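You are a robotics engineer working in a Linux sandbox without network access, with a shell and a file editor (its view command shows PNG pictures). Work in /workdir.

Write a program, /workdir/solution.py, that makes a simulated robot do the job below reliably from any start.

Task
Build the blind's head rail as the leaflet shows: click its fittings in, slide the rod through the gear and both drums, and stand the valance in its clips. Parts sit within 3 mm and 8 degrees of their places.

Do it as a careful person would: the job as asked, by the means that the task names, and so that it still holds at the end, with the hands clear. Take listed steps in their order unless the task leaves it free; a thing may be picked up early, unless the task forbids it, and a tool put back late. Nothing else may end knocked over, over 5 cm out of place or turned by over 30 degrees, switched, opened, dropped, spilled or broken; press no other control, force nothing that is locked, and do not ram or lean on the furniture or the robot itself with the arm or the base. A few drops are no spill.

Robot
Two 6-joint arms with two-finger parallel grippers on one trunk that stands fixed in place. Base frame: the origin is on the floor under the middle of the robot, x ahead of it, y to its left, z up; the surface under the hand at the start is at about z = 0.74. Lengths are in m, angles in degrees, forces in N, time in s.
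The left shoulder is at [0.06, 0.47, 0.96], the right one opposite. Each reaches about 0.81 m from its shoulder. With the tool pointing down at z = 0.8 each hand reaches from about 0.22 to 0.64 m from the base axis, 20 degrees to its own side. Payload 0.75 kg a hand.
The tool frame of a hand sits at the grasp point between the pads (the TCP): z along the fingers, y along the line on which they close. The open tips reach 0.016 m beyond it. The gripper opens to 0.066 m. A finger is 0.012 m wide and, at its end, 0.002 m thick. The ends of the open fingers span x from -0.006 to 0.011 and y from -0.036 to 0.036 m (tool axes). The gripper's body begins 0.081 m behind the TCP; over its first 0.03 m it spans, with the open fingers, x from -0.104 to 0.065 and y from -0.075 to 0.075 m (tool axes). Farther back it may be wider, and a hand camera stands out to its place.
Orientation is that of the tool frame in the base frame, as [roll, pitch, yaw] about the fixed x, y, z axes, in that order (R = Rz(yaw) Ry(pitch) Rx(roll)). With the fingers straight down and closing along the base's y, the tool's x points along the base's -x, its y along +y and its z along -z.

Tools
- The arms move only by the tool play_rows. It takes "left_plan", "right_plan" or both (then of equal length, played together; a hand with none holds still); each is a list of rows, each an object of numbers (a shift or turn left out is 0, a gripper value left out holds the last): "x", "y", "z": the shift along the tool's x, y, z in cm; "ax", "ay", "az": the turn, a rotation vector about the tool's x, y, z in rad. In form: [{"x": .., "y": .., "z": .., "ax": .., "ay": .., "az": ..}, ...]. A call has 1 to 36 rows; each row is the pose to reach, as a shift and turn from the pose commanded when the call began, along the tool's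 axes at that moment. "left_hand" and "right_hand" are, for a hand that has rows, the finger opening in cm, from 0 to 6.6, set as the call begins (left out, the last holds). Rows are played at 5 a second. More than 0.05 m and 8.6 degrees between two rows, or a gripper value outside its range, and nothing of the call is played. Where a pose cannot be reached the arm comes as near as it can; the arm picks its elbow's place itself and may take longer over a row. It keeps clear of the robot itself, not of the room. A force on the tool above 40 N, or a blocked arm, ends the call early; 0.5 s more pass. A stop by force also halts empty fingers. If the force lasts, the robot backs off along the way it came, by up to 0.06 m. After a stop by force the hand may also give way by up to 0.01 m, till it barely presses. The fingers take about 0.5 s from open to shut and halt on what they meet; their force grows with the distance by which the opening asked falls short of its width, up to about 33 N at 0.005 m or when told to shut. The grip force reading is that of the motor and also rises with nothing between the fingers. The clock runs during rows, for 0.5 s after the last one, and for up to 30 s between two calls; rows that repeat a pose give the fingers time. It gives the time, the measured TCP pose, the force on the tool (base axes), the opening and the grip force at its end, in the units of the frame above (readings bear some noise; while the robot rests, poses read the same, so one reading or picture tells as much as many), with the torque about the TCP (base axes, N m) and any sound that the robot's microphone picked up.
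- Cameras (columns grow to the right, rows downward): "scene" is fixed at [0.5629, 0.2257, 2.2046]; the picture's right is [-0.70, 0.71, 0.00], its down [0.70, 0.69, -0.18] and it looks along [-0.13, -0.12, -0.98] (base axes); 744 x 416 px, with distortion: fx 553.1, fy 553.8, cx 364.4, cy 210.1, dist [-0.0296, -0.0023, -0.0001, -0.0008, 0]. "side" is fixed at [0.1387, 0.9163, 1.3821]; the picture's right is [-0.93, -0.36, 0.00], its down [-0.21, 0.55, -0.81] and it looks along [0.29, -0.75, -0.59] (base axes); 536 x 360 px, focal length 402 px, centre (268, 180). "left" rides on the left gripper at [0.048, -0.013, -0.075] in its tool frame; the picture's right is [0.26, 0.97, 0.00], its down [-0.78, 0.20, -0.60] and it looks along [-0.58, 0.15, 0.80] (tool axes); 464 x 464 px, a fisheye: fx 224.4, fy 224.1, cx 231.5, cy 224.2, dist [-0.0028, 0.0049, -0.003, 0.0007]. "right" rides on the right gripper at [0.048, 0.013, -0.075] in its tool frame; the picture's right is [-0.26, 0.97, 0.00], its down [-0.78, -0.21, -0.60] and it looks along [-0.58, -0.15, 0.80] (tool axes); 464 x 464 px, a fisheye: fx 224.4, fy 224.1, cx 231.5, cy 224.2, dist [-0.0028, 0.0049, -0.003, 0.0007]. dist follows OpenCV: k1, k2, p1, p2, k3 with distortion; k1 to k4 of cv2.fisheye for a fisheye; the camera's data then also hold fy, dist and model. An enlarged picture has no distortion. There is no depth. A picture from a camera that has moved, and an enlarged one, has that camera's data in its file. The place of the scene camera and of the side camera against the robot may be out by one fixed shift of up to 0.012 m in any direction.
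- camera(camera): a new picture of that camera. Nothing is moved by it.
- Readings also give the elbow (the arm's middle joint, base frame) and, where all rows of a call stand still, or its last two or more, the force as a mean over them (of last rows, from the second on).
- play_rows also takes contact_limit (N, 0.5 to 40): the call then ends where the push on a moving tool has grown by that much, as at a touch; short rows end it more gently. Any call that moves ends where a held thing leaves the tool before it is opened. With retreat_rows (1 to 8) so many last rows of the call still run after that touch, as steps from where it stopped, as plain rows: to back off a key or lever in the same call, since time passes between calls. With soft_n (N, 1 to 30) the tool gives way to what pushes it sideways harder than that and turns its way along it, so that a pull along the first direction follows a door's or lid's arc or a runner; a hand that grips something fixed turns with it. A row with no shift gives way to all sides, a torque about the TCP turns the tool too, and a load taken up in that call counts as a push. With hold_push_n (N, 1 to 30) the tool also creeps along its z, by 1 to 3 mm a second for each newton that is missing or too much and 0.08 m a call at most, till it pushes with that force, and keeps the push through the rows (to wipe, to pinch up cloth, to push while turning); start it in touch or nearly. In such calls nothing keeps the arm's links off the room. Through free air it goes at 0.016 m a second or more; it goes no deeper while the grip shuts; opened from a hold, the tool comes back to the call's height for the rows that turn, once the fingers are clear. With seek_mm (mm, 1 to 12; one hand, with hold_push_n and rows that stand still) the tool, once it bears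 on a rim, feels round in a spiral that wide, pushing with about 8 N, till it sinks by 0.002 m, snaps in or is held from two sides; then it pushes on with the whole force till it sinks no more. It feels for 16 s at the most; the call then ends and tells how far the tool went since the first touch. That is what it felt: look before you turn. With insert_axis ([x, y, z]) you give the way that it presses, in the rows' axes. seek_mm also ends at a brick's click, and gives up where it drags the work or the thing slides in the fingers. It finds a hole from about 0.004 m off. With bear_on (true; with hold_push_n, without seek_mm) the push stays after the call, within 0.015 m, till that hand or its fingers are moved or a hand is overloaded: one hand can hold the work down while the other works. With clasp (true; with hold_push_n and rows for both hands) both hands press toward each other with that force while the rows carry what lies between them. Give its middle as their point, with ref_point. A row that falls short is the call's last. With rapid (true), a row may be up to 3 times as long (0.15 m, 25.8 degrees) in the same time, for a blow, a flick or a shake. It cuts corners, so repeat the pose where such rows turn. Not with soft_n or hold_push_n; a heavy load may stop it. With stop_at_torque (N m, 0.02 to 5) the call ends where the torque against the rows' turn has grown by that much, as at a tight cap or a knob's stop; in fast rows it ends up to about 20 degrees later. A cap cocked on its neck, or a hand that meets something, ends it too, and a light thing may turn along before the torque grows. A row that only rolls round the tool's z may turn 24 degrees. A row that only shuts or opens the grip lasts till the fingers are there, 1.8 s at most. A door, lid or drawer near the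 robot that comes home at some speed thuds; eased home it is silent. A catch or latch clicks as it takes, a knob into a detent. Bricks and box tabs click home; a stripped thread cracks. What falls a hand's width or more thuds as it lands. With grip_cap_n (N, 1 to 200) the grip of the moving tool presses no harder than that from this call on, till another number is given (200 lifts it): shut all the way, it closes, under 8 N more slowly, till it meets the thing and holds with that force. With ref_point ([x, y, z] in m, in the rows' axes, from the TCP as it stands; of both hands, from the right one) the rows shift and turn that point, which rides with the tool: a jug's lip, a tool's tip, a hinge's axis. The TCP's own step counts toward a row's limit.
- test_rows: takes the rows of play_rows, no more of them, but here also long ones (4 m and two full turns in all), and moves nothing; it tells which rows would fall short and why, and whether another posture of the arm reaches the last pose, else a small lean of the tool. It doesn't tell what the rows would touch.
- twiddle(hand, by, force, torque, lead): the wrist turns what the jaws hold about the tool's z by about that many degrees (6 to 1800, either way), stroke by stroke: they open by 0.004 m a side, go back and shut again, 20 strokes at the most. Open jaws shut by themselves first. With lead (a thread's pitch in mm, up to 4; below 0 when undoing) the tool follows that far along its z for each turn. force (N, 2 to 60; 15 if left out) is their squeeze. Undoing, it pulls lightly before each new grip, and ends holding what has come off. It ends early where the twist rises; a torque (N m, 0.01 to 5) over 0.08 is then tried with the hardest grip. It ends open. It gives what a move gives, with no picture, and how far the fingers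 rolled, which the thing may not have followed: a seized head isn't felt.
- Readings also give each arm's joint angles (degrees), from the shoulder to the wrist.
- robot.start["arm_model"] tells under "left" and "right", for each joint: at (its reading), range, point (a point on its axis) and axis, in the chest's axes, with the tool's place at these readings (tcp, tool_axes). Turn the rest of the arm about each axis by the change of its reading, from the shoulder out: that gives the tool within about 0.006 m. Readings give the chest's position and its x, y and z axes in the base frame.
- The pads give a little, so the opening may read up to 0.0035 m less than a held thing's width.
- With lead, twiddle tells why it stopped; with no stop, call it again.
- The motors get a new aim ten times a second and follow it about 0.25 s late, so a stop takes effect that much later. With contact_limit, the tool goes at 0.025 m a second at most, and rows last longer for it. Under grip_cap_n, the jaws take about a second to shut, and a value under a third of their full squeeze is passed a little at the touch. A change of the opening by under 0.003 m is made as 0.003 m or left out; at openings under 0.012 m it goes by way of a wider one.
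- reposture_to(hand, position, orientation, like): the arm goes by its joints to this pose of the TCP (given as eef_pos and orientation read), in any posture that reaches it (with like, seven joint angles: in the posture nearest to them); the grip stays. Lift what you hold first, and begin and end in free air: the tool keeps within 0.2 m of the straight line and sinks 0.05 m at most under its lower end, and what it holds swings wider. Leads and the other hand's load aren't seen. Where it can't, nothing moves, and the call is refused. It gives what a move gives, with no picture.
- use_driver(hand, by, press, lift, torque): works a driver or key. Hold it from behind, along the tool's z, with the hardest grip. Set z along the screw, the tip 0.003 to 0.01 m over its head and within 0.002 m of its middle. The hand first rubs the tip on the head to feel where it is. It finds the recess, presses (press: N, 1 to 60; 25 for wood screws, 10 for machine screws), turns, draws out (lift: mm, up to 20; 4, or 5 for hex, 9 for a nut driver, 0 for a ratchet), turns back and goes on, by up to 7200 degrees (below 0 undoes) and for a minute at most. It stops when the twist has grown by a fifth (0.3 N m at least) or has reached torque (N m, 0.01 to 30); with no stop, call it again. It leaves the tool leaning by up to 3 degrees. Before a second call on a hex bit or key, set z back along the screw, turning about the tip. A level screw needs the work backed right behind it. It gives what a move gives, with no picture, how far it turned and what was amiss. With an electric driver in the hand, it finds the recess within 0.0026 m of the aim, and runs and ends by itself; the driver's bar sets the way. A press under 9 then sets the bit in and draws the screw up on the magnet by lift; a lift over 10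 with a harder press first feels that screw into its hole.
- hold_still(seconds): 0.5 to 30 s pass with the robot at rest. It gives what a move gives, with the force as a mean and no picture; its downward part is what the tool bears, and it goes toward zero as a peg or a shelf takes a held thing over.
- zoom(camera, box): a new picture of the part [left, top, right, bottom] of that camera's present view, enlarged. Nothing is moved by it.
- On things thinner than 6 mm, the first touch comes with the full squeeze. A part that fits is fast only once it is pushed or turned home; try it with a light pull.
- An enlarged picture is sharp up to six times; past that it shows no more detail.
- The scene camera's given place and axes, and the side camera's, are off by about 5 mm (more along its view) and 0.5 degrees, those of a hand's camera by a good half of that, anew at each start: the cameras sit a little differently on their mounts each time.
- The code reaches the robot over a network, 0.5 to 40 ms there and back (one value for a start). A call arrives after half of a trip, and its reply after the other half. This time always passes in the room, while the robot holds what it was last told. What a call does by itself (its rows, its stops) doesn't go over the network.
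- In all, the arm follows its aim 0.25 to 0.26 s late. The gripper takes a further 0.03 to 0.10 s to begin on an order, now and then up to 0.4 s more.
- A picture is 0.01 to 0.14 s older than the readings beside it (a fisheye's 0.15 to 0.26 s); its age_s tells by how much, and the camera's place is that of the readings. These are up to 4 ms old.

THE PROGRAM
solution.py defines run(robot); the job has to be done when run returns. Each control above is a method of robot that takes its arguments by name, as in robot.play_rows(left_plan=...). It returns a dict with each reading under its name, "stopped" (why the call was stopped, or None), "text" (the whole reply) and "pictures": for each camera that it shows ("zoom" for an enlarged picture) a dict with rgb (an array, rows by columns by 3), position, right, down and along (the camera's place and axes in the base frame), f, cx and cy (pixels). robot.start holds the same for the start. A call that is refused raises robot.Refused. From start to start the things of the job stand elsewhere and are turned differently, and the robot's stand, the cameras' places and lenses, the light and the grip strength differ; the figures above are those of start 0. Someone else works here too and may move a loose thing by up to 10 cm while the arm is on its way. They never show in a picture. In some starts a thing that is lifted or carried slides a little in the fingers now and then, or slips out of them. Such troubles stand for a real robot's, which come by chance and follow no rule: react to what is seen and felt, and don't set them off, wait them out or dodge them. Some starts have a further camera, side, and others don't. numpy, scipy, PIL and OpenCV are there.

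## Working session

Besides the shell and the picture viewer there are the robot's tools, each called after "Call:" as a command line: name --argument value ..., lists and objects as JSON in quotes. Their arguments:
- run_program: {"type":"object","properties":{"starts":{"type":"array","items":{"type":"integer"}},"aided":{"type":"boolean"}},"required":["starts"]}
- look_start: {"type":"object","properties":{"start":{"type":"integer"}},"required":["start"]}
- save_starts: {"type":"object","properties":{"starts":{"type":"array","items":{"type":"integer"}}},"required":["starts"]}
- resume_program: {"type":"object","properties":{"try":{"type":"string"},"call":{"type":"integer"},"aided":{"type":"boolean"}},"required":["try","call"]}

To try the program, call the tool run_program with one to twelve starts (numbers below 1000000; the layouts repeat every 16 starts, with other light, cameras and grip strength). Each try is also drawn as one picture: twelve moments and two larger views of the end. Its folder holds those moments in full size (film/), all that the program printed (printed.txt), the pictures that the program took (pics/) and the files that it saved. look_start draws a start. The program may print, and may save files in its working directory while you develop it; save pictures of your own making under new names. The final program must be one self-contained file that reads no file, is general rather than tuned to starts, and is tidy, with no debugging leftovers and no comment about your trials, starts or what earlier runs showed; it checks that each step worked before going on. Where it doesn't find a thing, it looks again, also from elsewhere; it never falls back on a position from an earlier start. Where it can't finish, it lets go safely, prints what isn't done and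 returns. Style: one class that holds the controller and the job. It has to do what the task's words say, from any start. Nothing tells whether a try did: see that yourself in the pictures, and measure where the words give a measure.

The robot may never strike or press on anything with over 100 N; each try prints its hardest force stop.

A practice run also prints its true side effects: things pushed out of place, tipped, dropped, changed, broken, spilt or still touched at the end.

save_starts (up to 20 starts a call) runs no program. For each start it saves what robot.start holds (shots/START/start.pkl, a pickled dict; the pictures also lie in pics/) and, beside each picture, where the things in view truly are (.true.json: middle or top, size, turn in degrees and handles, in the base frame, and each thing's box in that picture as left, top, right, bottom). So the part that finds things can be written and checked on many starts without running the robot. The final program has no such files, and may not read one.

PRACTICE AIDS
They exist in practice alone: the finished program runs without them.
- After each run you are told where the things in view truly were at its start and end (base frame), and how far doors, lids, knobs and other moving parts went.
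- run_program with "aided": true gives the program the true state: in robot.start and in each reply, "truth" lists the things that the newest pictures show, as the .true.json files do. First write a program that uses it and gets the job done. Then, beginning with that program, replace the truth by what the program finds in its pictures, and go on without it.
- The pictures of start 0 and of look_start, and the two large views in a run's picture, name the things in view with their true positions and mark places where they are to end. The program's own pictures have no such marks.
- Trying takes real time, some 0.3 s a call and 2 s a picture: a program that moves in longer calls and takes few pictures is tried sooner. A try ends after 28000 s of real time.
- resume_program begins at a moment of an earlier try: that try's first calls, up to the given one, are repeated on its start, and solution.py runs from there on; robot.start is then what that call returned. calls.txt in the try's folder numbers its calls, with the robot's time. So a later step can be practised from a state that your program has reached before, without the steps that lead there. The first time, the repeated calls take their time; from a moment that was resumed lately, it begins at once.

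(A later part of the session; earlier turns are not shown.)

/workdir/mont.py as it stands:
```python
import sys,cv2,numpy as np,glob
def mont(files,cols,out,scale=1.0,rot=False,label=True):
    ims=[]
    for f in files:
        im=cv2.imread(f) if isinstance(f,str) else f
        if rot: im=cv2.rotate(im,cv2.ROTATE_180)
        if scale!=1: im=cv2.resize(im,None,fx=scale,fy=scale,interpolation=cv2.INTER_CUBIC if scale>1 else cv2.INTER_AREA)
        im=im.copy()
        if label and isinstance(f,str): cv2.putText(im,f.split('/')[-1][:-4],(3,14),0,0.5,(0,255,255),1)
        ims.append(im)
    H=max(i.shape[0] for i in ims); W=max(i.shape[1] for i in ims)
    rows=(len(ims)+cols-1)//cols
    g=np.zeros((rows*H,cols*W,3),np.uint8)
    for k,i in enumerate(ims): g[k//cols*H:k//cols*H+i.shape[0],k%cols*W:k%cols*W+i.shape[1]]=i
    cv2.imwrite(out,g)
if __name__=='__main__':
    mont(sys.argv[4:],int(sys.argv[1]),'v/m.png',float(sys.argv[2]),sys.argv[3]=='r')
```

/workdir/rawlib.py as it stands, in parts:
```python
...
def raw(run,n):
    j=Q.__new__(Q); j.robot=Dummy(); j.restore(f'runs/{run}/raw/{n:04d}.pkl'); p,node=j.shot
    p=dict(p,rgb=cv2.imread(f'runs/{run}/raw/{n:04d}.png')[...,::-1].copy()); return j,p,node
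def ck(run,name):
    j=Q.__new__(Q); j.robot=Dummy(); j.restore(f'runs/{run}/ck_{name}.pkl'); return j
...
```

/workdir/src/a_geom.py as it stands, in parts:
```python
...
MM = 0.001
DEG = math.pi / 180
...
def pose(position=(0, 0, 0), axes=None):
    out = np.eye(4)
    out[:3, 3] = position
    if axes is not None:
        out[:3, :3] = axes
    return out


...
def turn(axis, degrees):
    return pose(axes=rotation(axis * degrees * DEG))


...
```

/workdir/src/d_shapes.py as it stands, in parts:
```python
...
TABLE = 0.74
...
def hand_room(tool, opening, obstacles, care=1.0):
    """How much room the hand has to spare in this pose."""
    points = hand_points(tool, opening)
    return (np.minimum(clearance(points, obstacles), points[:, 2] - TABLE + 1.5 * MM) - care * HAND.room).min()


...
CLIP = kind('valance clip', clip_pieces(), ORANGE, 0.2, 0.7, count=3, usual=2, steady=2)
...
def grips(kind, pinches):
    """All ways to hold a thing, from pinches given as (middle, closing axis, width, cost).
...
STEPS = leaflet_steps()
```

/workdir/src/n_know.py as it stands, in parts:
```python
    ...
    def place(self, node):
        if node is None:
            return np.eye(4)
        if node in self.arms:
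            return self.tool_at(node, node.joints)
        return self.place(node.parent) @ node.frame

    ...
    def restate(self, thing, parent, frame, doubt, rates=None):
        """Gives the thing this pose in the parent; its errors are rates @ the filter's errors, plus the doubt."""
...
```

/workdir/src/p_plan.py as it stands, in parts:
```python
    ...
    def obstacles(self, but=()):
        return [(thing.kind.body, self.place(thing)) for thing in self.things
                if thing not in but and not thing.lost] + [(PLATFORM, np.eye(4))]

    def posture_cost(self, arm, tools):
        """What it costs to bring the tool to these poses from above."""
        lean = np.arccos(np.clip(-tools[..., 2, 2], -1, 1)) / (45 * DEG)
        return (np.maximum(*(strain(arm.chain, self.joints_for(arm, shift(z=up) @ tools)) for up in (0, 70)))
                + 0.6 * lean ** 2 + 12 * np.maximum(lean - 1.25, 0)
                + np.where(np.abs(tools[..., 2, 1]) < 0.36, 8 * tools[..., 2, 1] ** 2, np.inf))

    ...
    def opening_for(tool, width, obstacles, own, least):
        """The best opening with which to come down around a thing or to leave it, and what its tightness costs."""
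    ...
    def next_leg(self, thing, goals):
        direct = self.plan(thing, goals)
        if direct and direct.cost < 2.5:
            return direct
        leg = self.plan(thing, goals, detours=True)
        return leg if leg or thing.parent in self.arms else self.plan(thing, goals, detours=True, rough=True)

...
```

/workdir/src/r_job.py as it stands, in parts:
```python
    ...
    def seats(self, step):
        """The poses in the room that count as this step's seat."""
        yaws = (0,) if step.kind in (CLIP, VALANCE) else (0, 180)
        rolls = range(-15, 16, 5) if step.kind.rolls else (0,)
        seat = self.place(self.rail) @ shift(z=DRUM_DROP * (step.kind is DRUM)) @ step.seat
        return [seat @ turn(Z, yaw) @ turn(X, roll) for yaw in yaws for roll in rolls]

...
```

```bash
cd /workdir && sed -n '1,16p;440,570p' runs/036_start98/log.txt | cut -c1-170; cat rawlib.py ovm.py g1.py
```

```text
   1.5 c2 SURVEY
  20.9 c17   lost []
  36.0 c19   look1 rail57[12.7  1.6  9.3] boar73[14.7  3.   4.1] crad53 rest33 rod81 gear42 crad67 vala80 clip48 clip56
  41.3 c21   look2 rail60[-2.5 -0.7  0.7] boar62[-2.5 -0.7  1.5] rest48 vala92 rod67 crad14 lock53 crad8 cove69 clip67
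  45.8 c23   look3 rail51[-0.8 -1.1  0.3] boar69[-1.2 -1.5  0.2] vala67 rest61 crad48 rod70 crad47 clip65 clip54 gear44
  52.0 c25   look4 vala89[1.6 0.4 0.2] rest53[1.6 0.7 0. ] boar68 rail55 rod71 crad59 gear40 clip63 drum24
  57.6 c27   look5 rail63[ 0.6 -0.7 -0.2] rest58[ 0.8 -0.6 -0.1] boar55 vala91 rod62 lock56 clip50 plat79 cove65 plat61
  80.7 c32   look6 rail54[-29.2  21.3  10.4] vala49[-27.7  30.9  11.3] rest55 lock63 rod77 cove77 plat82
  87.2 c34   look7 rail62[1.6 2.3 2.2] boar79[1.8 2.8 1.5] lock52 rest45 rod88 cove73 clip57 clip50 plat77 drum51
  92.4 c36   look8 rail53[1.  3.1 4. ] boar59[0.8 2.9 4.9] cove82 lock70 cove67 vala36 rest46 crad36 plat68 plat76
  98.6 c38   look9 lock56[ 0.5 -0.2  2. ] rail56[0.2 0.  1.7] cove74 cove77 plat79 plat85
 104.1 c40   look10 lock53[0.3 1.4 0.4] rail63[-0.9  1.6  0.8] cove80 cove80 plat78
 104.1 c40 RAIL at [514.1 244.8 740.1]
 104.1 c40 RAIL now [514.1 244.8 740.1]
 104.1 c40 CHECKPOINT prep rail [514.1 244.8 740.1]
 104.1 c40 SURVEY
1206.6 c592   seated True [213.4  -0.3   0.7] [ -1.3  -1.  179.8]
1206.6 c592 CHECKPOINT s10 rail [514.3 218.2 740.1]
1206.6 c592 PICK clip left w9 o25 tw0 final1 cost2.8 [420.7 565.8 748. ] z [ 3.5  6.2 -7.1]
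1217.2 c594   look131 clip68[-0.7  0.5 -0.1] boar65[ 0.1  0.4 -0. ]
1223.5 c598   sink 3 [-1.2 -0.1 15.4] -> [-0.8 -0.3 -1.4 -0.4  0.2  0.1] 0.66
1226.2 c600   fingers 0.0 -> 8.6
1229.1 c602   look132 clip73[-0.4 -0.1  0.7]
1229.1 c602   in hand [ 0.5  0.1 -0.9  0.5  0.6 -0.5]
1229.1 c602 INSERT clip on boar release25 z [ 0.4 -7.1 -7. ]
1236.8 c604   look133 boar66[0.2 0.3 1.3] clip65[-0.   0.1  0. ] rail64 rest69 vala47
1239.2 c606   look134 clip63[0.  0.  0.1] boar65[-0.7  0.5  0.6] rail68 cove55 vala70
1245.0 c610   sink 4 [-0.5  1.4  8.8] -> [-0.9  0.  -0.5 -0.4  0.5 -0.4] 0.5
1245.0 c610   offset [ 0.1  1.  27.5] [-0.5 -0.4 -0.4]
1246.5 c612   look135 clip58[ 0. -0.  0.] boar59[ 0.2  0.3 -0.1] rail72 clip78 cove33
1252.7 c616   sink 4 [ 0.6  1.6 13.9] -> [-0.9  0.4  1.5 -0.5 -0.1 -0.3] 0.62
1252.7 c616   offset [-0.3 -0.9  0.5] [ 0.1 -0.5 -0.3]
1254.0 c617   fingers 24.6 -> 24.6
1256.2 c619   look136 boar63[-0.3 -0.4  0.5] clip61[-0.2 -0.3 -0.5] rail65 vala67 cove48
1256.2 c619   seated True [105.    3.    4.7] [   0.6    0.3 -179.3]
1256.2 c619 PICK clip left w9 o25 tw0 final1 cost0.1 [407.4 225.1 765.4] z [  0.  -0. -10.]
1266.7 c622   look137 clip55[-1.1 -1.2 -0.1] boar65[-0.8 -1.9 -1.1] rail71 clip65
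1273.8 c627   sink 4 [-1.2 -0.2 15.4] -> [-1.4  0.1 -0.2 -0.4  0.2  0.1] 0.78
1275.1 c628   fingers 0.0 -> 8.6
1277.8 c630   look138 clip49[ 0.1 -0.4  0.5]
1277.8 c630   in hand [ 0.7  0.  -0.5  0.2 -0.8  0.6]
1277.8 c630 INSERT clip on rail release25 z [  0.1   0.1 -10. ]
1286.4 c633   look139 rail72[-1.1 -0.1 -0.1] clip68[0.  0.1 0.1] boar51 rest52 vala86
1288.8 c635   look140 clip72[ 0.  -0.   0.1] rail73[-0.5 -0.2  0.2] boar50 rest59 clip17
1291.2 c636   sink 1 [-1.   0.1  9.5] -> [ 0.3  0.3  0.8 -0.2 -0.2  0.1] 0.67
1291.2 c636   offset [-0.3 -1.7 32.7] [ 0.2 -0.2  0.1]
1292.8 c638   look141 clip70[ 0.  -0.   0.1] rail69[0.  0.2 0.2] boar46 gear50 clip16
1299.2 c642   sink 4 [-1.1  0.1 19.4] -> [-0.2 -0.3  2.3 -0.2 -0.   0.1] 0.9
1299.2 c642   offset [ 0.3 -0.2  1.3] [ 0.  -0.2  0.1]
1301.1 c643   bear 22 [ 0.  -0.  -0.6 -0.  -0.1 -0.1]
1304.0 c645   SOUND heard: snap
1304.0 c645   bear 30 [-0.4 -0.1 -1.7  0.   0.  -0.1]
1304.9 c646   offset [ 0.6 -0.3  0.2] [ 0.2 -0.2 -0. ]
1306.2 c647   fingers 24.6 -> 24.6
1308.3 c649   look142 rail76[ 0.  -0.   0.1] clip72[-0.4 -0.4  0.8] boar51 rest56 gear52
1308.3 c649   seated True [-138.7  -28.8    2.3] [0.4 0.  0.1]
1308.3 c649 CHECKPOINT s11 rail [515.1 217.9 740.1]
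1308.3 c649 PICK clip left w9 o25 tw0 final1 cost2.6 [326.2 220.5 747.9] z [-2.1  7.6 -6.1]
1320.7 c652   look143 clip67[-0.7 -0.6 -1.3] boar73[-0.8 -0.7 -1.6]
1328.1 c657   sink 4 [-0.7  1.4 17.7] -> [-1.2  1.1 -1.1 -0.3  0.7  0.2] 0.99
1330.8 c659   fingers 0.0 -> 8.4
1333.7 c661   look144 clip55[ 0.2 -0.8 -0. ]
1333.7 c661   in hand [-0.1  0.  -2.4  0.1 -0.4  0. ]
1333.7 c661 INSERT clip on rail release24 z [ 0.1  6.1 -7.9]
1342.6 c664   look145 rail58[ 0.2 -0.1  0.4] clip64[ 0.  0. -0.] boar56 rest68 vala89
1345.0 c666   look146 clip69[ 0.  -0.1  0.2] rail78[-0.2  0.5  0.5] boar72 cove68 clip14
1348.5 c668   sink 2 [-1.4  0.1  8.9] -> [-0.6  0.3 -1.   0.3 -0.3 -0.1] 0.97
1348.5 c668   offset [-0.4 -2.6 30.9] [ 0.3  0.3 -0.1]
1350.0 c670   look147 clip73[0.  0.  0.1] rail76[ 0.2 -0.  -0.4] boar67 cove75 rod50
1356.2 c674   sink 4 [-0.7  0.4 18.2] -> [-0.5  0.2  2.4 -0.   0.   0.1] 1.0
1356.2 c674   offset [-0.2 -0.5  1.4] [-0.  -0.   0.1]
1358.1 c675   SOUND heard: snap
1358.1 c675   bear 22 [ 0.1  0.1 -1.4 -0.1 -0.1 -0.2]
1359.1 c676   offset [-0.4 -0.6  0.3] [ 0.2 -0.1 -0.1]
1360.4 c677   fingers 24.4 -> 24.6
1362.7 c679   look148 rail71[-0.1  1.1  0. ] clip71[-0.8  0.9  0.3] boar75 rod47 cove68
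1362.7 c679   seated True [  0.3 -29.2   1.9] [-0.2  0.4  0.4]
1362.7 c679 CHECKPOINT s12 rail [515.4 219.2 740.1]
1362.7 c679 PICK clip left w13 o23 tw0 final0 cost7.4 [445.4 324.9 751.6] z [-2.   3.5 -9.1]
1367.4 c681   SHIFT clip  [-1.8  1.5 -0.   0.   0.   6.3]
1367.4 c681   look149 clip61[0.1 0.  0.4] boar58[ 0.3 -0.9  0.4] rail70 cove52
1374.7 c686   sink 4 [-1.8  1.8 19.6] -> [ 2.4 -1.9  2.3 -0.4 -0.6 -0.3] 1.0
1377.4 c688   fingers 0.0 -> 13.8
1380.3 c690   look150 clip13[0. 0. 0.]
1380.3 c690   in hand [-0.2 -0.   0.1  0.  -0.2  0. ]
1380.3 c690 PUT clip [343.1  60.1 747.9]
1390.5 c693   look151 clip12[0. 0. 0.]
1397.9 c698   sink 4 [-2.8  2.   7.2] -> [ 1.4 -1.1  7.1 -0.8 -0.5  0.1] 1.0
1399.2 c699   fingers 29.8 -> 30.0
1402.0 c700 PICK clip right w9 o25 tw0 final1 cost3.6 [350.   40.  747.9] z [-1.1  6.  -7.9]
1423.0 c705   look152 clip16[0. 0. 0.]
1423.0 c705 TROUBLE the valance clip is not where it was
1425.8 c707 INSPECT clip [350.  40. 740.]
1446.1 c712   look153 rail49[ 0.2 -0.8  0.7] rest63[ 0.2 -0.8  0.7] cove58
1446.1 c714   -> False
1446.1 c714 SURVEY
1457.2 c727   NOTE clip [350.   40.1 747.9] -> [346.7  39.5 747.9] up [-0.  -1.   0.3] m3.3
1457.2 c727   lost []
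1457.2 c727 INSPECT clip [346.7  39.5 747.9]
1470.9 c730   look154 rail52[-0.7 -0.2  0. ] rest60[-0.7 -0.1 -0. ] cove59
1470.9 c732   -> False
1470.9 c732 INSPECT clip [300.  50. 740.]
1474.1 c734   look155 rail48[-0.9  0.4  1. ] rest51[-1.   0.5  0.9] boar35
1474.1 c736   -> False
1474.1 c736 INSPECT clip [460.  50. 740.]
1476.9 c738   look156 rail58[ 0.1  0.6 -0.7] rest73[ 0.2  0.6 -0.7] vala67
1476.9 c740   NOTE clip [346.7  39.5 747.9] -> [349.   39.6 747.9] up [ 0.  -1.   0.3] m3.4
1476.9 c741   look157 clip61[ 0.1  0.1 -0.1] rail66[ 0.1  0.1 -0.1] lock40 plat49
1476.9 c741   -> True
1476.9 c741 INSPECT clip [348.9  39.6 740. ]
1481.8 c743   look158 rail40[ 1.  -0.8  0.3] rest60[ 1.1 -0.8  0.5] cove57
1481.8 c745   -> False
1481.8 c745 SURVEY
1492.7 c758   NOTE clip [348.4  39.6 747.9] -> [346.7  39.5 747.9] up [-0.  -1.   0.3] m3.3
1492.7 c758   lost []
1492.7 c758 INSPECT clip [346.7  39.5 747.9]
1506.6 c761   look159 rail50[-0.6  0.  -0. ] rest61[-0.6  0.1 -0.1] cove61
1506.6 c763   NOTE clip [346.7  39.5 747.9] -> [348.5  49.2 747.9] up [ 0.  -1.   0.3] m2.0
1506.6 c764   SHIFT clip  [ 1.1 -5.4 -0.  -0.  -0.   0.9]
1506.6 c764   look160 clip65[-0.  -0.   0.2] rail53[-0.1 -0.   0.3] rest68 boar28
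1506.6 c764   -> True
1506.6 c764 MAKE ROOM clip
1506.6 c764 TROUBLE no way was found to bring the right valance clip to its place
1514.5 c766 SURVEY
1524.7 c779   lost []
1524.7 c779 INSPECT clip [349.3  43.8 740. ]
1540.1 c782   look161 rail51[ 0.1  0.4 -0.3] rest64[ 0.   0.5 -0.3] cove60
1540.1 c784   -> False
1540.1 c784 SURVEY
1551.2 c797   NOTE clip [349.3  43.8 747.9] -> [346.7  39.5 747.9] up [ 0.  -1.   0.3] m3.3
1551.2 c797   lost []
1551.2 c797 INSPECT clip [346.7  39.5 747.9]
1565.1 c800   look162 rail53[-0.4 -0.9  0.1] rest60[-0.4 -1.1  0. ] cove60
1565.1 c802   -> False
1565.1 c802 INSPECT clip [300.  50. 740.]
1568.3 c804   look163 rail47[-1.6  1.4  0.6] rest50[-1.7  1.5  0.5] boar37
1568.3 c806   -> False
1568.3 c806 INSPECT clip [460.  50. 740.]
1571.1 c808   look164 rail60[ 1.2  0.5 -0.4] rest72[ 1.3  0.5 -0.3] vala68
1571.1 c810   NOTE clip [346.7  39.5 747.9] -> [349.2  39.5 747.9] up [ 0.  -1.   0.3] m3.4
1571.1 c811   look165 clip60[-0.1  0.  -0.2] rail68[ 0.1  0.2 -0.2] lock41 plat49
1571.1 c811   -> True
1571.1 c811 MAKE ROOM clip
1571.1 c811 TROUBLE no way was found to bring the right valance clip to its place
1579.3 c813 SURVEY
1589.0 c826   lost []
1589.0 c826 INSPECT clip [349.   39.4 740. ]
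from dev import *
exec(open('/workdir/dbg.py').read())
class Dummy: t=0; n=0
class Q(J):
    save_pics=False
    def log(s,*a):
        if getattr(s,'verbose',0): print(*a)
def raw(run,n):
    j=Q.__new__(Q); j.robot=Dummy(); j.restore(f'runs/{run}/raw/{n:04d}.pkl'); p,node=j.shot
    p=dict(p,rgb=cv2.imread(f'runs/{run}/raw/{n:04d}.png')[...,::-1].copy()); return j,p,node
def ck(run,name):
    j=Q.__new__(Q); j.robot=Dummy(); j.restore(f'runs/{run}/ck_{name}.pkl'); return j
np.set_printoptions(precision=2,suppress=True,linewidth=200)
import sys,cv2
from mont import mont
run=sys.argv[1]; size=int(sys.argv[2]); cols=int(sys.argv[3]); ims=[]
for n in sys.argv[4:]:
    crop=n.endswith('c'); n=n.rstrip('c')
    im=cv2.imread(f'runs/{run}/raw/{int(n[1:]):04d}.png' if n[0]=='r' else f'runs/{run}/ov/{int(n):03d}.jpg')
    if crop: h,w=im.shape[:2]; im=im[h//4:3*h//4,w//4:3*w//4]
    im=cv2.resize(im,(size,size*im.shape[0]//im.shape[1]),interpolation=cv2.INTER_AREA if im.shape[1]>size else cv2.INTER_CUBIC); cv2.putText(im,n,(3,14),0,0.5,(0,255,255),1); ims.append(im)
mont(ims,cols,'v/m.png')
from f13 import *
def desc(j,t,p):
    if p is None: return 'NONE'
    T=j.place(t)@p.grip; U=p.frame@p.grip
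    return f"{p.arm.name[0]}{p.legs}{'H' if p.hangs else ''}{'T%.0f'%(np.linalg.norm(p.twist)/DEG) if p.twist.any() else ''}:{p.cost:.1f}(w{p.width/MM:.0f},{np.arccos(-T[2,2])/DEG:.0f}>{np.arccos(-U[2,2])/DEG:.0f})"
def diag(j,t,frames,least):
    k=t.kind; ob=j.obstacles([t]); out=[]
    for arm in j.arms:
        n=0; ok=[]
        for F in frames:
            c=j.posture_cost(arm,F@k.grips.tools)
            for g in np.flatnonzero(np.isfinite(c)):
                if hand_room(F@k.grips.tools[g],k.grips.widths[g],[])<MM: continue
                n+=1
                if np.isfinite(j.opening_for(F@k.grips.tools[g],k.grips.widths[g],ob,(k.body,F),least)[0]): ok.append((round(k.grips.widths[g]/MM),round(np.arccos(-(F@k.grips.tools[g])[2,2])/DEG)))
        out.append(f'{arm.name[0]} reach{n} free{len(ok)} {sorted(set(ok))[:4]}')
    return ' | '.join(out)
def make(s):
    L,j,pic=setup(s); j.rail=[t for t in j.things if t.kind is RAIL][0]
    j.mishaps=[]
    for t in j.things: t.step=None
    j.table_marks=np.vstack([apply(j.place(t),t.kind.body.corners) for t in j.things]); return j
if __name__=='__main__':
  for s in map(int,sys.argv[1:]):
    j=make(s); txt=[]; t0=time.time(); extra=[]; m=j.rail_move()
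    if m is not None:
        p=j.plan(j.rail,[pose(m)@j.place(j.rail)]); txt.append(f'RAIL{m[:2]/MM} {desc(j,j.rail,p)}')
        if p: j.rail.frame=p.frame
    for st in STEPS:
        c=[t for t in j.things if t.kind is st.kind and t.step is None]
        if not c: continue
        if st.kind is ROD: t=c[0]
        else:
            for again in (0,1):
                t1=time.time(); ways=[(t,j.next_leg(t,j.seats(st))) for t in c]; t,p=min(ways,key=lambda w:w[1].cost if w[1] else 99)
                if p is None and st.kind is CLIP and not again:
                    v=j.thing_of(VALANCE); q=j.next_leg(v,j.standing_places(v)); txt.append('ASIDE '+desc(j,v,q))
                    if q: j.restate(v,None,q.frame,np.ones(6)); txt.append(f'{q.frame[:2,3]/MM} {math.atan2(q.frame[1,0],q.frame[0,0])/DEG:.0f}'); continue
                break
            if p is None or p.cost>4.5 or st.kind in (CLIP,VALANCE): txt.append(st.kind.name.split()[-1][:3]+' '+desc(j,t,p)+(f' {time.time()-t1:.0f}s' if time.time()-t1>12 else ''))
            if p is None:
                extra.append(f'   {st.name}: goal {diag(j,t,j.seats(st),3*MM)}  spots {len(j.free_spots(t))}')
                for u in c: extra.append(f'       from {j.middle_of(u)[:2]/MM} {diag(j,u,[j.place(u)],5*MM)}')
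        j.restate(t,j.rail,st.seat,np.ones(6)); t.step=st
    print(s,round(time.time()-t0),' '.join(txt),*['\n'+e for e in extra],flush=True)
```

View /workdir/runs/036_start98/film.png

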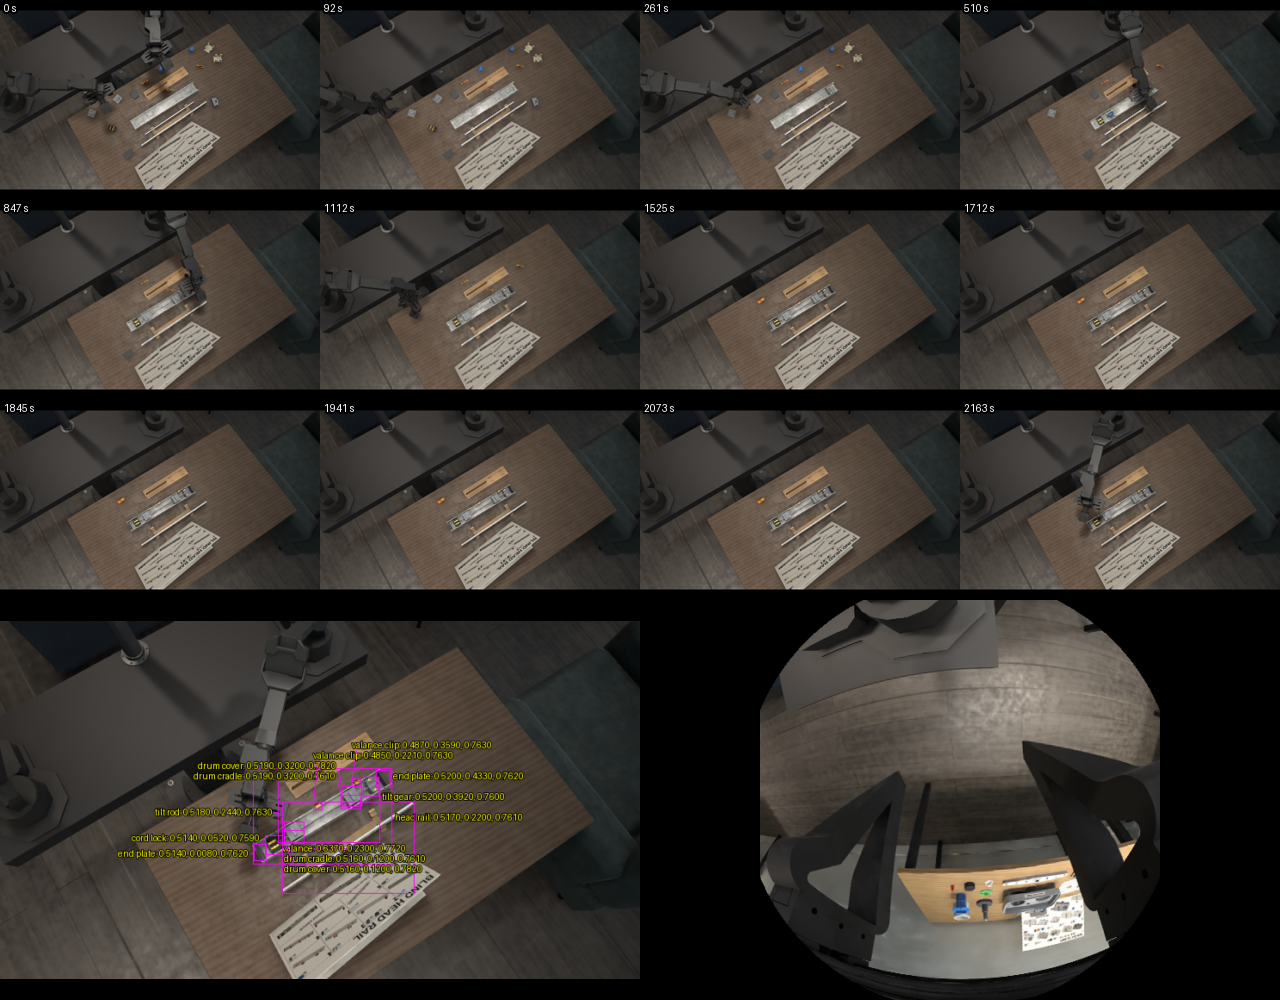

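```bash
cd /workdir && cat dev.py | head -20; cat > h1.py <<'E'
from rawlib import *
import time
j,p,node=raw('036_start98',811)
j.table_marks=ck('036_start98','s12').table_marks
t=[t for t in j.things if t.kind is CLIP and t.step is None][0]
print(j.place(t)); print([np.round(r[2,:3],2) for r in CLIP.rests])
st=STEPS[-2]
def diag(j,t,frames,least):
    k=t.kind; ob=j.obstacles([t]); out=[]
    for arm in j.arms:
        n=0; ok=[]
        for F in frames:
            c=j.posture_cost(arm,F@k.grips.tools)
            for g in np.flatnonzero(np.isfinite(c)):
                if hand_room(F@k.grips.tools[g],k.grips.widths[g],[])<MM: continue
                n+=1
                if np.isfinite(j.opening_for(F@k.grips.tools[g],k.grips.widths[g],ob,(k.body,F),least)[0]): ok.append((round(k.grips.widths[g]/MM),round(np.arccos(-(F@k.grips.tools[g])[2,2])/DEG)))
        out.append(f'{arm.name[0]} reach{n} free{len(ok)} {sorted(set(ok))[:14]}')
    return ' | '.join(out)
print('from',diag(j,t,[j.place(t)],5*MM))
print('goal',diag(j,t,j.seats(st),3*MM))
t0=time.time(); print(j.next_leg(t,j.seats(st)),time.time()-t0)
E
python3 h1.py; python3 ovm.py 036_start98 400 4 149 150 151 152 157 160 r688 r690 2>&1 | tail -3
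```

```text
import os
os.environ.setdefault('OMP_NUM_THREADS','1'); os.environ.setdefault('OPENBLAS_NUM_THREADS','1')
import glob,json,pickle,sys,time
import mk
open('/tmp/all.py','w').write(mk.source())
exec(compile(mk.source(),'/tmp/all.py','exec'))
from mont import mont
from truth import truth
np.set_printoptions(precision=2,suppress=True,linewidth=200)
def load(f):
    p=json.load(open(f[:-4]+'.json')); p={k:(np.array(v) if isinstance(v,list) else v) for k,v in p.items()}; p['rgb']=cv2.imread(f)[...,::-1].copy(); p['file']=f; return p
def overlay(pic,items,count=None,scale=2,gamma=0.75,crop=None,fit=None):
    im=(255*(pic['rgb'][...,::-1]/255.)**gamma).astype(np.uint8); im=cv2.resize(im,None,fx=scale,fy=scale,interpolation=cv2.INTER_CUBIC)
    cols=[(0,255,0),(0,0,255),(255,0,255),(0,255,255),(255,255,0)]; allp=[]
    for k in range(count or len(items)):
        e=edge_samples(pic,items,k,2.5,1500)
        px=(project(pic,apply(items[k][1],e.points))+0.5)*scale-0.5; allp.append(px)
        for u,v in px: cv2.circle(im,(int(u*16),int(v*16)),8,cols[k%5],-1,cv2.LINE_AA,4)
    if crop and len(allp[0]):
        c=(allp[0].min(0)+allp[0].max(0))/2; im=cv2.getRectSubPix(im,(crop,crop),(float(round(c[0])),float(round(c[1]))))
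[[-1.    0.02  0.06  0.35]
 [-0.06 -0.28 -0.96  0.06]
 [ 0.   -0.96  0.28  0.74]
 [ 0.    0.    0.    1.  ]]
[array([-1., -0., -0.]), array([ 1., -0., -0.]), array([ 0.  , -0.96,  0.28]), array([ 0.  ,  0.89, -0.47]), array([ 0.,  1., -0.])]
from l reach0 free0 [] | r reach0 free0 []
goal l reach59 free38 [(9, 0), (9, 7), (9, 8), (9, 15), (9, 23), (9, 30), (9, 38), (9, 45)] | r reach14 free10 [(9, 45), (9, 52), (9, 60)]
None 1.9995863437652588
    im=cv2.resize(im,(size,size*im.shape[0]//im.shape[1]),interpolation=cv2.INTER_AREA if im.shape[1]>size else cv2.INTER_CUBIC); cv2.putText(im,n,(3,14),0,0.5,(0,255,255),1); ims.append(im)
                                ^^^^^^^^
AttributeError: 'NoneType' object has no attribute 'shape'
```

```bash
cd /workdir && python3 ovm.py 036_start98 420 3 149 150 151 152 157 160 2>&1 | tail -3
```

```text
(no output)
```

View /workdir/v/m.png

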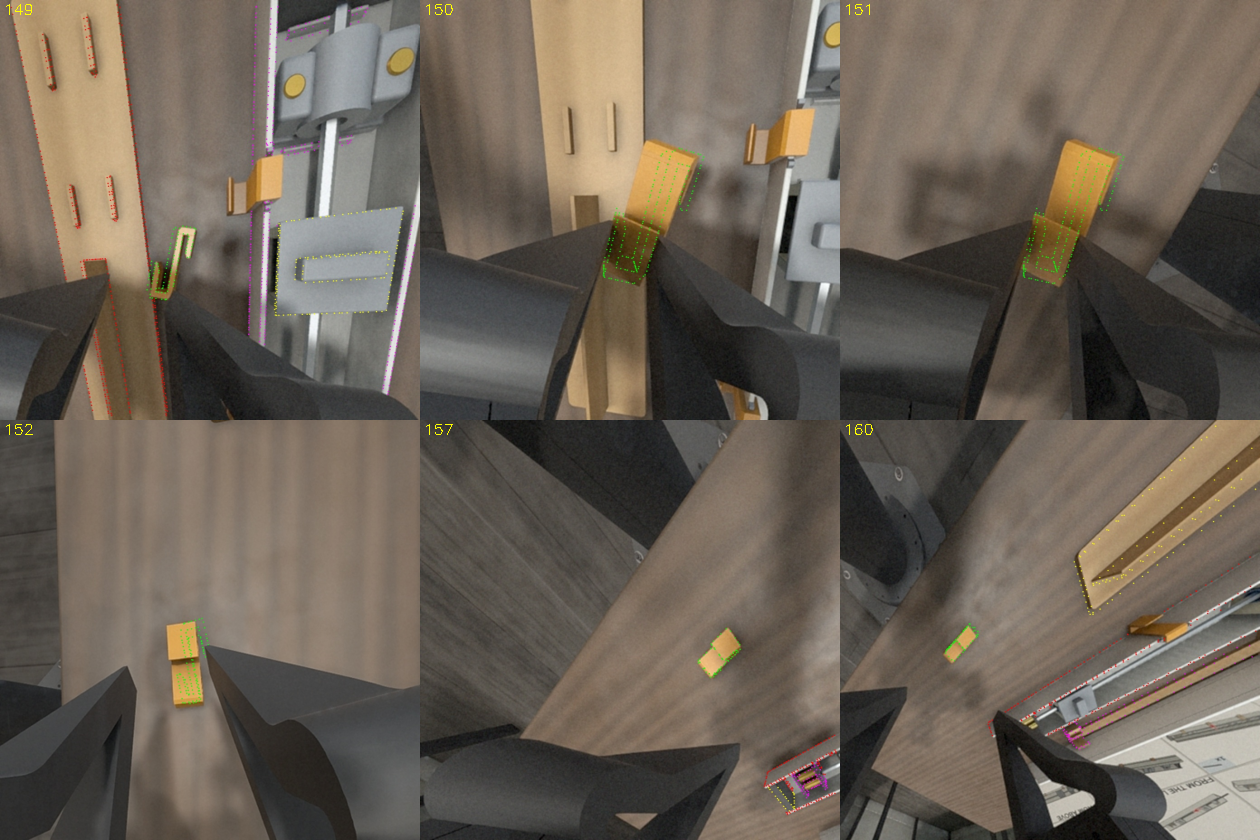

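```bash
cd /workdir && cat > h2.py <<'E'
from rawlib import *
import time
kinds=sys.argv[1].split(',')
for kn in kinds:
    kind=globals()[kn]; k=[i for i,s in enumerate(STEPS) if s.kind is kind][-1]; st=STEPS[k]
    j=ck('036_start98',f's{k-1}' if k else 'prep')
    t=[t for t in j.things if t.kind is kind and t.step is None][0]
    for r,rest in enumerate(kind.rests):
        if len(sys.argv)>2 and r<int(sys.argv[2]): continue
        out=[]
        for spot,yaw in (((0.35,0.04),90),((0.35,0.04),0),((0.4,0.55),200),((0.52,0.55),300),((0.45,-0.1),140)):
            j.restate(t,None,pose((*spot,TABLE))@turn(Z,yaw)@rest,np.ones(6))
            p=j.next_leg(t,j.seats(st))
            out.append('NONE' if p is None else f"{p.arm.name[0]}{'F' if p.final else 'H' if p.hangs else 'P'}w{p.width/MM:.0f}t{np.linalg.norm(p.twist)/DEG:.0f}:{p.cost:.1f}")
        print(kn,r,rest[2,:3].round(2),*out,flush=True)
E
(timeout 560 python3 h2.py CLIP,GEAR,LOCK > v/h2a.txt 2>&1 &); timeout 560 python3 h2.py CRADLE,DRUM,COVER,PLATE; cat v/h2a.txt
```

```text
CRADLE 0 [0. 0. 1.] lFw40t0:0.8 lFw40t0:1.2 lFw40t0:0.8 lFw40t0:0.2 rPw40t0:1.9
CRADLE 1 [ 0.  0. -1.] lPw40t0:11.9 lPw40t0:14.1 lPw40t0:12.9 lPw40t0:13.1 rPw40t0:12.4
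CRADLE 2 [-1. -0. -0.] lPw40t0:4.9 lPw40t0:7.8 lPw40t0:5.8 lPw40t0:4.9 rPw40t0:5.2
CRADLE 3 [ 0.   -0.99 -0.15] lPw40t0:3.3 lPw40t0:3.8 lPw40t0:3.7 lPw40t0:14.7 rPw40t0:4.8
DRUM 0 [0. 0. 1.] lFw40t0:4.4 lFw26t0:1.7 lFw26t0:0.3 lFw26t0:0.3 rPw26t0:2.2
DRUM 1 [-1.  0.  0.] lPw26t0:3.0 lPw28t8:9.6 lPw26t0:4.3 lPw26t0:3.6 lPw26t0:3.4
COVER 0 [0. 0. 1.] lFw10t0:0.2 lFw10t0:0.2 lFw29t0:0.5 lFw10t0:0.2 rPw10t0:2.2
COVER 1 [-0. -0. -1.] NONE NONE NONE NONE NONE
COVER 2 [ 0.53  0.   -0.85] NONE NONE NONE NONE NONE
PLATE 0 [-1.  0.  0.] lPw51t0:4.5 lPw51t0:5.8 lPw51t0:5.8 lPw51t0:4.7 rPw51t0:4.6
PLATE 1 [1. 0. 0.] lPw51t0:4.5 lPw51t0:5.8 lPw51t0:5.8 lPw51t0:4.7 rPw51t0:4.6
PLATE 2 [0. 0. 1.] lFw11t0:1.2 lFw11t0:1.3 lFw11t0:1.4 lFw11t0:1.9 rPw11t0:2.7
PLATE 3 [-0.  1. -0.] lFw11t0:2.4 lFw11t0:2.2 lFw11t0:2.4 lPw11t0:5.6 rFw11t0:5.7
CLIP 0 [-1. -0. -0.] lFw9t0:3.8 lPw9t0:4.3 lFw9t0:3.9 lPw9t0:4.2 lFw9t0:3.4
CLIP 1 [ 1. -0. -0.] rFw9t0:3.8 rFw9t0:4.0 lHw9t0:4.1 lHw9t0:4.0 rFw9t0:4.5
CLIP 2 [ 0.   -0.96  0.28] rPw47t16:13.9 NONE lPw47t16:13.0 lPw47t16:13.0 rPw47t16:14.1
CLIP 3 [ 0.    0.89 -0.47] lPw52t26:12.8 lPw52t26:14.3 lPw47t16:13.8 lPw52t26:13.7 rPw52t26:13.2
CLIP 4 [ 0.  1. -0.] lPw42t0:7.8 lPw42t0:9.0 lPw42t0:8.7 lPw42t0:8.6 rPw42t0:8.2
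GEAR 0 [-1. -0. -0.] lPw56t26:11.2 lPw46t0:5.5 lPw46t0:4.2 lPw46t0:4.1 NONE
GEAR 1 [0. 0. 1.] lFw26t0:0.6 lFw26t0:0.6 lFw26t0:0.6 lFw26t0:-0.0 NONE
GEAR 2 [ 0.   -0.99 -0.11] lPw26t0:2.8 lPw26t0:2.8 lPw26t0:3.1 NONE rPw28t8:8.0
GEAR 3 [-0.   -0.22 -0.98] NONE NONE NONE NONE NONE
LOCK 0 [0. 0. 1.] lFw32t0:0.3 lFw32t0:0.7 lFw32t0:0.7 lFw32t0:0.4 rPw32t0:1.9
LOCK 1 [-0. -0. -1.] NONE NONE NONE NONE NONE
LOCK 2 [-1.  0.  0.] NONE NONE NONE NONE NONE
LOCK 3 [ 0.   -0.98 -0.21] lPw32t0:4.5 lFw32t0:3.8 lFw32t0:3.8 NONE rPw32t0:6.3
```

```bash
cd /workdir && grep -n -E "CHECKPOINT|TROUBLE|MAKE ROOM|STOP|OUT OF" runs/036_start106/log.txt | cut -c1-200 | tail -32
```

```text
20: 141.9 c54 CHECKPOINT prep rail [536.   27.6 740.1]
61: 254.6 c109 CHECKPOINT s0 rail [535.6  27.2 740.1]
85: 312.5 c142 CHECKPOINT s1 rail [535.5  26.8 740.1]
106: 366.1 c167 CHECKPOINT s2 rail [535.7  25.6 740.1]
137: 452.6 c206 CHECKPOINT s3 rail [536.1  25.6 740.1]
153: 505.4 c231 CHECKPOINT s4 rail [536.7  25.7 740.1]
179: 581.9 c263 CHECKPOINT s5 rail [536.7  25.5 740.1]
207: 657.6 c300 CHECKPOINT s6 rail [537.1  25.2 740.1]
226: 712.9 c326 CHECKPOINT s7 rail [536.6  25.8 740.2]
296: 851.2 c397 CHECKPOINT s8 rail [536.2  24.9 740.1]
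335: 979.1 c451 TROUBLE it does not click this way up
381:1161.0 c537 TROUBLE it does not click this way up
428:1337.2 c622 CHECKPOINT s9 rail [533.4  26.5 740.2]
469:1478.7 c676 CHECKPOINT s10 rail [533.6  26.1 740.2]
507:1581.1 c728 CHECKPOINT s11 rail [533.2  26.8 740.2]
541:1681.8 c776 CHECKPOINT s12 rail [532.2  26.2 740.2]
605:1876.2 c892 MAKE ROOM clip
646:2034.7 c957 CHECKPOINT s13 rail [532.2  24.1 740.2]
654:2064.5 c967 STOP stopped in row 29 (left hand): the arm was blocked; the commanded pose is now the measured one
655:2065.2 c968 TROUBLE the left arm was stopped: stopped in row 29 (left hand): the arm was blocked; the commanded pose is now the measured one
657:2067.3 c969 STOP stopped in row 7 (left hand): the held thing left the tool; the commanded pose is now the measured one
658:2068.0 c970 TROUBLE the left arm was stopped: stopped in row 29 (left hand): the arm was blocked; the commanded pose is now the measured one
659:2075.5 c972 OUT OF REACH
660:2075.5 c972 TROUBLE the left arm was stopped: stopped in row 29 (left hand): the arm was blocked; the commanded pose is now the measured one
669:2115.6 c995 TROUBLE the fingers missed the valance
678:2150.3 c1016 TROUBLE the fingers missed the valance
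687:2187.7 c1039 TROUBLE the fingers missed the valance
696:2225.0 c1062 TROUBLE the fingers missed the valance
705:2263.6 c1086 TROUBLE the fingers missed the valance
714:2302.2 c1110 TROUBLE the fingers missed the valance
723:2340.6 c1134 TROUBLE the fingers missed the valance
786:2632.8 c1269 TROUBLE the fingers missed the valance
```

```bash
cd /workdir && sed -n '541,672p' runs/036_start106/log.txt | cut -c1-170; grep -n -A22 -- '--- 967 ' runs/036_start106/calls.log | cut -c1-200;  grep -n -A12 -- '--- 966 ' runs/036_start106/calls.log | cut -c1-200
```

```text
1681.8 c776 CHECKPOINT s12 rail [532.2  26.2 740.2]
1681.8 c776 INSPECT clip [689.3 191.  740. ]
1700.8 c780   look155 rail78[-0.3 -1.2 -0.1] rest54[-0.2 -0.6 -0.2] vala91
1700.8 c782   -> False
1700.8 c782 SURVEY
1708.9 c792   NOTE clip [689.3 191.  747.9] -> [689.4 191.2 747.9] up [ 1. -0.  0.] m5.5
1708.9 c792   lost []
1708.9 c792 INSPECT clip [689.4 191.2 747.9]
1719.2 c794   look156 rail76[-0.1  0.1 -0. ] rest57[-0.1  0.5 -0. ] vala90
1719.2 c796   -> False
1719.2 c796 INSPECT clip [620. 225. 740.]
1721.2 c798   look157 rail78[-0.3 -0.3  0.1] rest53[-0.1 -0.2  0.1] vala90
1721.2 c800   -> False
1721.2 c800 INSPECT clip [620.  50. 740.]
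1724.0 c802   look158 rail65[-0.1 -0.  -0.3] boar66[-0.   0.1 -0.4] rest69
1724.0 c804   -> False
1724.0 c804 INSPECT clip [620. 400. 740.]
1727.8 c806   look159 rest66[ 0.  -0.3  0.1] vala88[ 0.  -0.3  0.1] rail67
1727.8 c808   -> False
1727.8 c808 INSPECT clip [460. 225. 740.]
1731.3 c810   look160 boar71[-0.1  1.1 -0.1] rail67[ 0.   1.2 -0.6] rest77
1731.3 c812   -> False
1731.3 c812 INSPECT clip [460.  50. 740.]
1734.3 c814   look161 rail65[-0.2 -0.4  0.1] boar69[-0.  -0.2  0. ] rest63
1734.3 c816   -> False
1734.3 c816 INSPECT clip [460. 400. 740.]
1738.5 c818   look162 rail65[-0.1 -0.4  0.1] boar72[ 0.  -0.3  0.1] clip57
1738.5 c820   -> False
1738.5 c820 INSPECT clip [ 620. -125.  740.]
1754.6 c824   look163 rail65[-0.1 -1.5  0.3] lock51[-0.2 -1.5  0.5] vala81
1754.6 c826   -> False
1754.6 c826 INSPECT clip [620. 575. 740.]
1770.1 c832   -> False
1770.1 c832 INSPECT clip [ 460. -125.  740.]
1786.2 c836   look164 rail57[-1.   0.2 -0. ] vala72[-0.9  0.1 -0.2] boar70
1786.2 c838   -> False
1786.2 c838 INSPECT clip [300. 225. 740.]
1805.6 c843   look165 boar68[-0.6 -0.1  0.7] rail55[-1.  -0.6  1. ] vala44
1805.6 c845   -> False
1805.6 c845 INSPECT clip [300.  50. 740.]
1809.7 c847   look166 rail54[-0.1 -0.7  0.8] boar70[ 0.1 -0.5  0.4] cove70
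1809.7 c849   -> False
1809.7 c849 INSPECT clip [300. 400. 740.]
1814.7 c851   look167 boar64[ 0.1 -0.1  0.1] rail57[ 0.2 -0.   0.1] vala56
1814.7 c853   -> False
1814.7 c853 INSPECT clip [460. 575. 740.]
1818.5 c857   -> False
1818.5 c857 INSPECT clip [ 620. -300.  740.]
1831.4 c860   look168 rail53[ 1.1 -0.5 -0.2] lock47[ 0.9 -0.5 -0.2] rest50
1831.4 c862   -> False
1831.4 c862 INSPECT clip [ 300. -125.  740.]
1835.7 c864   look169 rail46[-1.1  0.6  0.2] boar72[-1.3  0.4  0.2] vala41
1835.7 c866   -> False
1835.7 c866 INSPECT clip [ 460. -300.  740.]
1839.7 c868   look170 rail43[-0.5  0.1 -0.2]
1839.7 c870   -> False
1839.7 c870 INSPECT clip [300. 575. 740.]
1852.6 c875   -> False
1852.6 c875 INSPECT clip [ 300. -300.  740.]
1866.9 c879   look171 rail45[-1.3 -0.3 -1.5] vala48[-1.4 -0.1 -2. ] cove54
1866.9 c881   -> False
1866.9 c881 SURVEY
1876.2 c892   NOTE clip [689.5 191.2 747.9] -> [689.5 191.2 747.9] up [ 1. -0.  0.] m5.5
1876.2 c892   lost []
1876.2 c892 MAKE ROOM clip
1876.2 c892 PICK vala left w7 o23 tw8 final1 cost5.3 [637.  107.  771.8] z [ 1.4 -3.8 -9.1]
1913.8 c894   look172 vala88[ 0.9  0.1 -0.8] rest67[ 1.   0.2 -0.8] rail73 boar80
1920.9 c899   sink 4 [-1.4 -0.7 19.6] -> [-1.2  0.   0.1  0.3  0.2 -0.2] 0.82
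1922.2 c900   fingers 0.0 -> 5.3
1924.9 c902   look173 vala90[ 1.  -0.1  0. ]
1924.9 c902   in hand [-0.1 -0.1  0.8  6.5  0.5  3. ]
1924.9 c902 PUT vala [450. 500. 740.]
1931.5 c904   look174 vala88[ 0.  -0.1 -0.2]
1939.6 c909   sink 4 [-1.4 -0.1 24.7] -> [-0.9  0.4  0.6 -0.3 -0.  -0.1] 0.96
1940.9 c910   fingers 21.3 -> 21.1
1942.8 c911 PICK clip left w9 o19 tw0 final0 cost6.6 [689.5 191.2 747.9] z [ 5.9  1.6 -7.9]
1948.9 c913   look175 clip70[ 0.4  1.8 -1.2] rest61[ 0.4  2.5 -1.5] vala44
1956.3 c918   sink 4 [-1.4  1.2 16.1] -> [-1.2  0.7 -0.1  0.3 -0.1  0.1] 1.0
1957.6 c919   fingers 0.0 -> 8.6
1960.6 c921   look176 clip71[ 0.3 -0.   1.7]
1960.6 c921   in hand [-1.   0.  -0.6  0.1  0.7  0.1]
1960.6 c921 PUT clip [390.9 -64.  747.9]
1965.3 c923   look177 clip60[-0.2  0.1  0.3] rail79[-0.3 -1.8  0.5] clip64 cove63
1969.6 c925   sink 1 [-1.5  1.1  5.8] -> [-0.1 -0.8  1.5 -0.2 -0.1  0.1] 0.84
1970.9 c926   fingers 24.6 -> 24.4
1973.9 c927 PICK clip right w9 o25 tw0 final1 cost2.4 [370.  -60.  747.9] z [ 6.6 -2.4 -7.1]
1996.8 c932   look178 clip75[ 0.9  0.3 -1.2] rail81[ 0.7  1.5 -1. ] boar76
2004.3 c937   sink 4 [-1.5 -1.8 14. ] -> [-1.  -2.4 -1.9 -0.2 -0.3 -0.3] 0.93
2007.0 c939   fingers 0.0 -> 8.6
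2010.0 c941   look179 clip79[-0.   0.1  1. ]
2010.0 c941   in hand [ 2.2 -0.1 -1.5 -0.4 -0.9 -0.4]
2010.0 c941 INSERT clip on rail release25 z [ 0.1  7.  -7.2]
2015.4 c943   look180 rail64[-0.1 -0.9  0.6] clip64[ 0. -0.  0.] boar59 rest61 lock50
2017.8 c945   look181 clip72[ 0.  -0.1  0.1] rail67[-0.1  0.   0.4] boar74 lock52 rest64
2023.9 c949   sink 4 [-1.2 -0.7  8.9] -> [-2.3 -1.9 -3.1 -0.3  0.4  0.3] 0.86
2023.9 c949   offset [ 1.9 -4.4 29. ] [-0.4 -0.3  0.3]
2025.5 c951   look182 clip63[-0.  0.  0.] rail67[1.3 0.1 0.8] lock43 boar77 rest59
2028.4 c952   sink 1 [-1.8 -0.2 15.3] -> [-0.   0.1  2.2  0.1 -0.2  0.1] 0.81
2028.4 c952   offset [-0.1  0.1  1.2] [0.2 0.1 0.1]
2030.3 c953   SOUND heard: snap
2030.3 c953   bear 22 [ 0.  -0.3 -1.5 -0.2 -0.3  0.2]
2031.2 c954   offset [ 0.3 -0.  -0. ] [ 0.5 -0.   0.3]
2032.6 c955   fingers 24.6 -> 24.4
2034.7 c957   look183 rail66[ 0.5 -0.6 -0. ] clip54[ 0.2 -0.7  0.5] lock47 rest51 cove43
2034.7 c957   seated True [139.  -29.1   2.1] [-0.1  0.3  0.6]
2034.7 c957 CHECKPOINT s13 rail [532.2  24.1 740.2]
2034.7 c957 PICK vala left w6 o22 tw0 final1 cost0.7 [447.5 498.4 766. ] z [-1.8  1.8 -9.7]
2050.2 c961   look184 vala95[-1.1  0.6 -0.1] boar77[-0.2  0.  -0.1] rail3 clip3
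2053.6 c963   sink 1 [-1.4  0.3 13.4] -> [-0.2 -0.1  0.5  0.3  0.1  0.1] 0.78
2055.0 c964   fingers 0.0 -> 5.3
2057.9 c966   look185 vala90[ 0.1  0.1 -0.1]
2057.9 c966   in hand [ 0.   0.   0.5 -0.2 -0.2 -0. ]
2057.9 c966 SURVEY
2064.5 c967 STOP stopped in row 29 (left hand): the arm was blocked; the commanded pose is now the measured one
2065.2 c968 TROUBLE the left arm was stopped: stopped in row 29 (left hand): the arm was blocked; the commanded pose is now the measured one
2067.3 c969   SOUND heard: thud
2067.3 c969 STOP stopped in row 7 (left hand): the held thing left the tool; the commanded pose is now the measured one
2068.0 c970 TROUBLE the left arm was stopped: stopped in row 29 (left hand): the arm was blocked; the commanded pose is now the measured one
2075.5 c972 OUT OF REACH
2075.5 c972 TROUBLE the left arm was stopped: stopped in row 29 (left hand): the arm was blocked; the commanded pose is now the measured one
2078.2 c974 SURVEY
2092.2 c985   NOTE vala [ 153.7  472.5 1138.2] -> [269.3 -50.5 766. ] up [-0. -0.  1.] m1.3
2092.2 c985   lost []
2092.2 c985 PICK vala left w6 o22 tw0 final1 cost0.7 [269.3 -50.5 766. ] z [-0.  -2.6 -9.7]
2105.8 c988   look186 vala40[ 1.3 -0.8 -0.2] rail59[ 0.4 -0.7 -0.7] boar74 clip51
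2112.9 c993   sink 4 [-1.7 -1.6 16.3] -> [ 0.3 -0.1  1.4  0.3 -0.4 -0.3] 0.78
2114.2 c994   fingers 0.0 -> 0.0
2115.6 c995   fingers 22.0 -> 22.1
2115.6 c995 TROUBLE the fingers missed the valance
2118.8 c997 SURVEY
2129.8 c1008   NOTE vala [270.3 -50.5 766. ] -> [269.4 -15.7 766. ] up [-0. -0.  1.] m1.2
2129.8 c1008   lost []
15124:--- 967 play_rows
15125-time: 2064.5
15126-left_eef_pos: [0.0912, 0.5634, 1.2039]
15127-left_orientation: [178.8, 45.1, -110.2]
15128-left_contact_force: [1.9, 3.8, 6.4]
15129-left_wrist_torque: [-0.01, 0.41, -0.26]
15130-left_grip_width: 0.0076
15131-left_finger_force: 33.2
15132-left_joint angles: [-71.5, -67.2, 0.0, 111.7, 0.0, 90.4, -1.2]
15133-left_elbow: [-0.0201, 0.23, 1.1311]
15134-right_eef_pos: [0.1125, -0.6653, 1.0765]
15135-right_orientation: [179.8, -0.1, 104.8]
15136-right_contact_force: [0.2, -0.5, 1.6]
15137-right_wrist_torque: [0.0, 0.02, 0.0]
15138-right_grip_width: 0.0657
15139-right_finger_force: 0.0
15140-right_joint angles: [-75.2, -29.6, 0.0, 114.6, 0.2, 95.1, 0.0]
15141-right_elbow: [0.0351, -0.3771, 1.2501]
15142-left joints allow a turn about the tool's z of: [170.0, -170.0]
15143-the left upper arm leant on something, up to 28 N
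15144-chest position: [0.0001, 0.0001, 0.9602]
15145-chest axes: [[1.0, 0.0, 0.0], [0.0, 1.0, 0.0], [0.0, 0.0, 1.0]]
15146-hardest press of base, trunk or arm so far: 32 N
15122:--- 966 camera
15123-taken
15124---- 967 play_rows
15125-time: 2064.5
15126-left_eef_pos: [0.0912, 0.5634, 1.2039]
15127-left_orientation: [178.8, 45.1, -110.2]
15128-left_contact_force: [1.9, 3.8, 6.4]
15129-left_wrist_torque: [-0.01, 0.41, -0.26]
15130-left_grip_width: 0.0076
15131-left_finger_force: 33.2
15132-left_joint angles: [-71.5, -67.2, 0.0, 111.7, 0.0, 90.4, -1.2]
15133-left_elbow: [-0.0201, 0.23, 1.1311]
15134-right_eef_pos: [0.1125, -0.6653, 1.0765]
```

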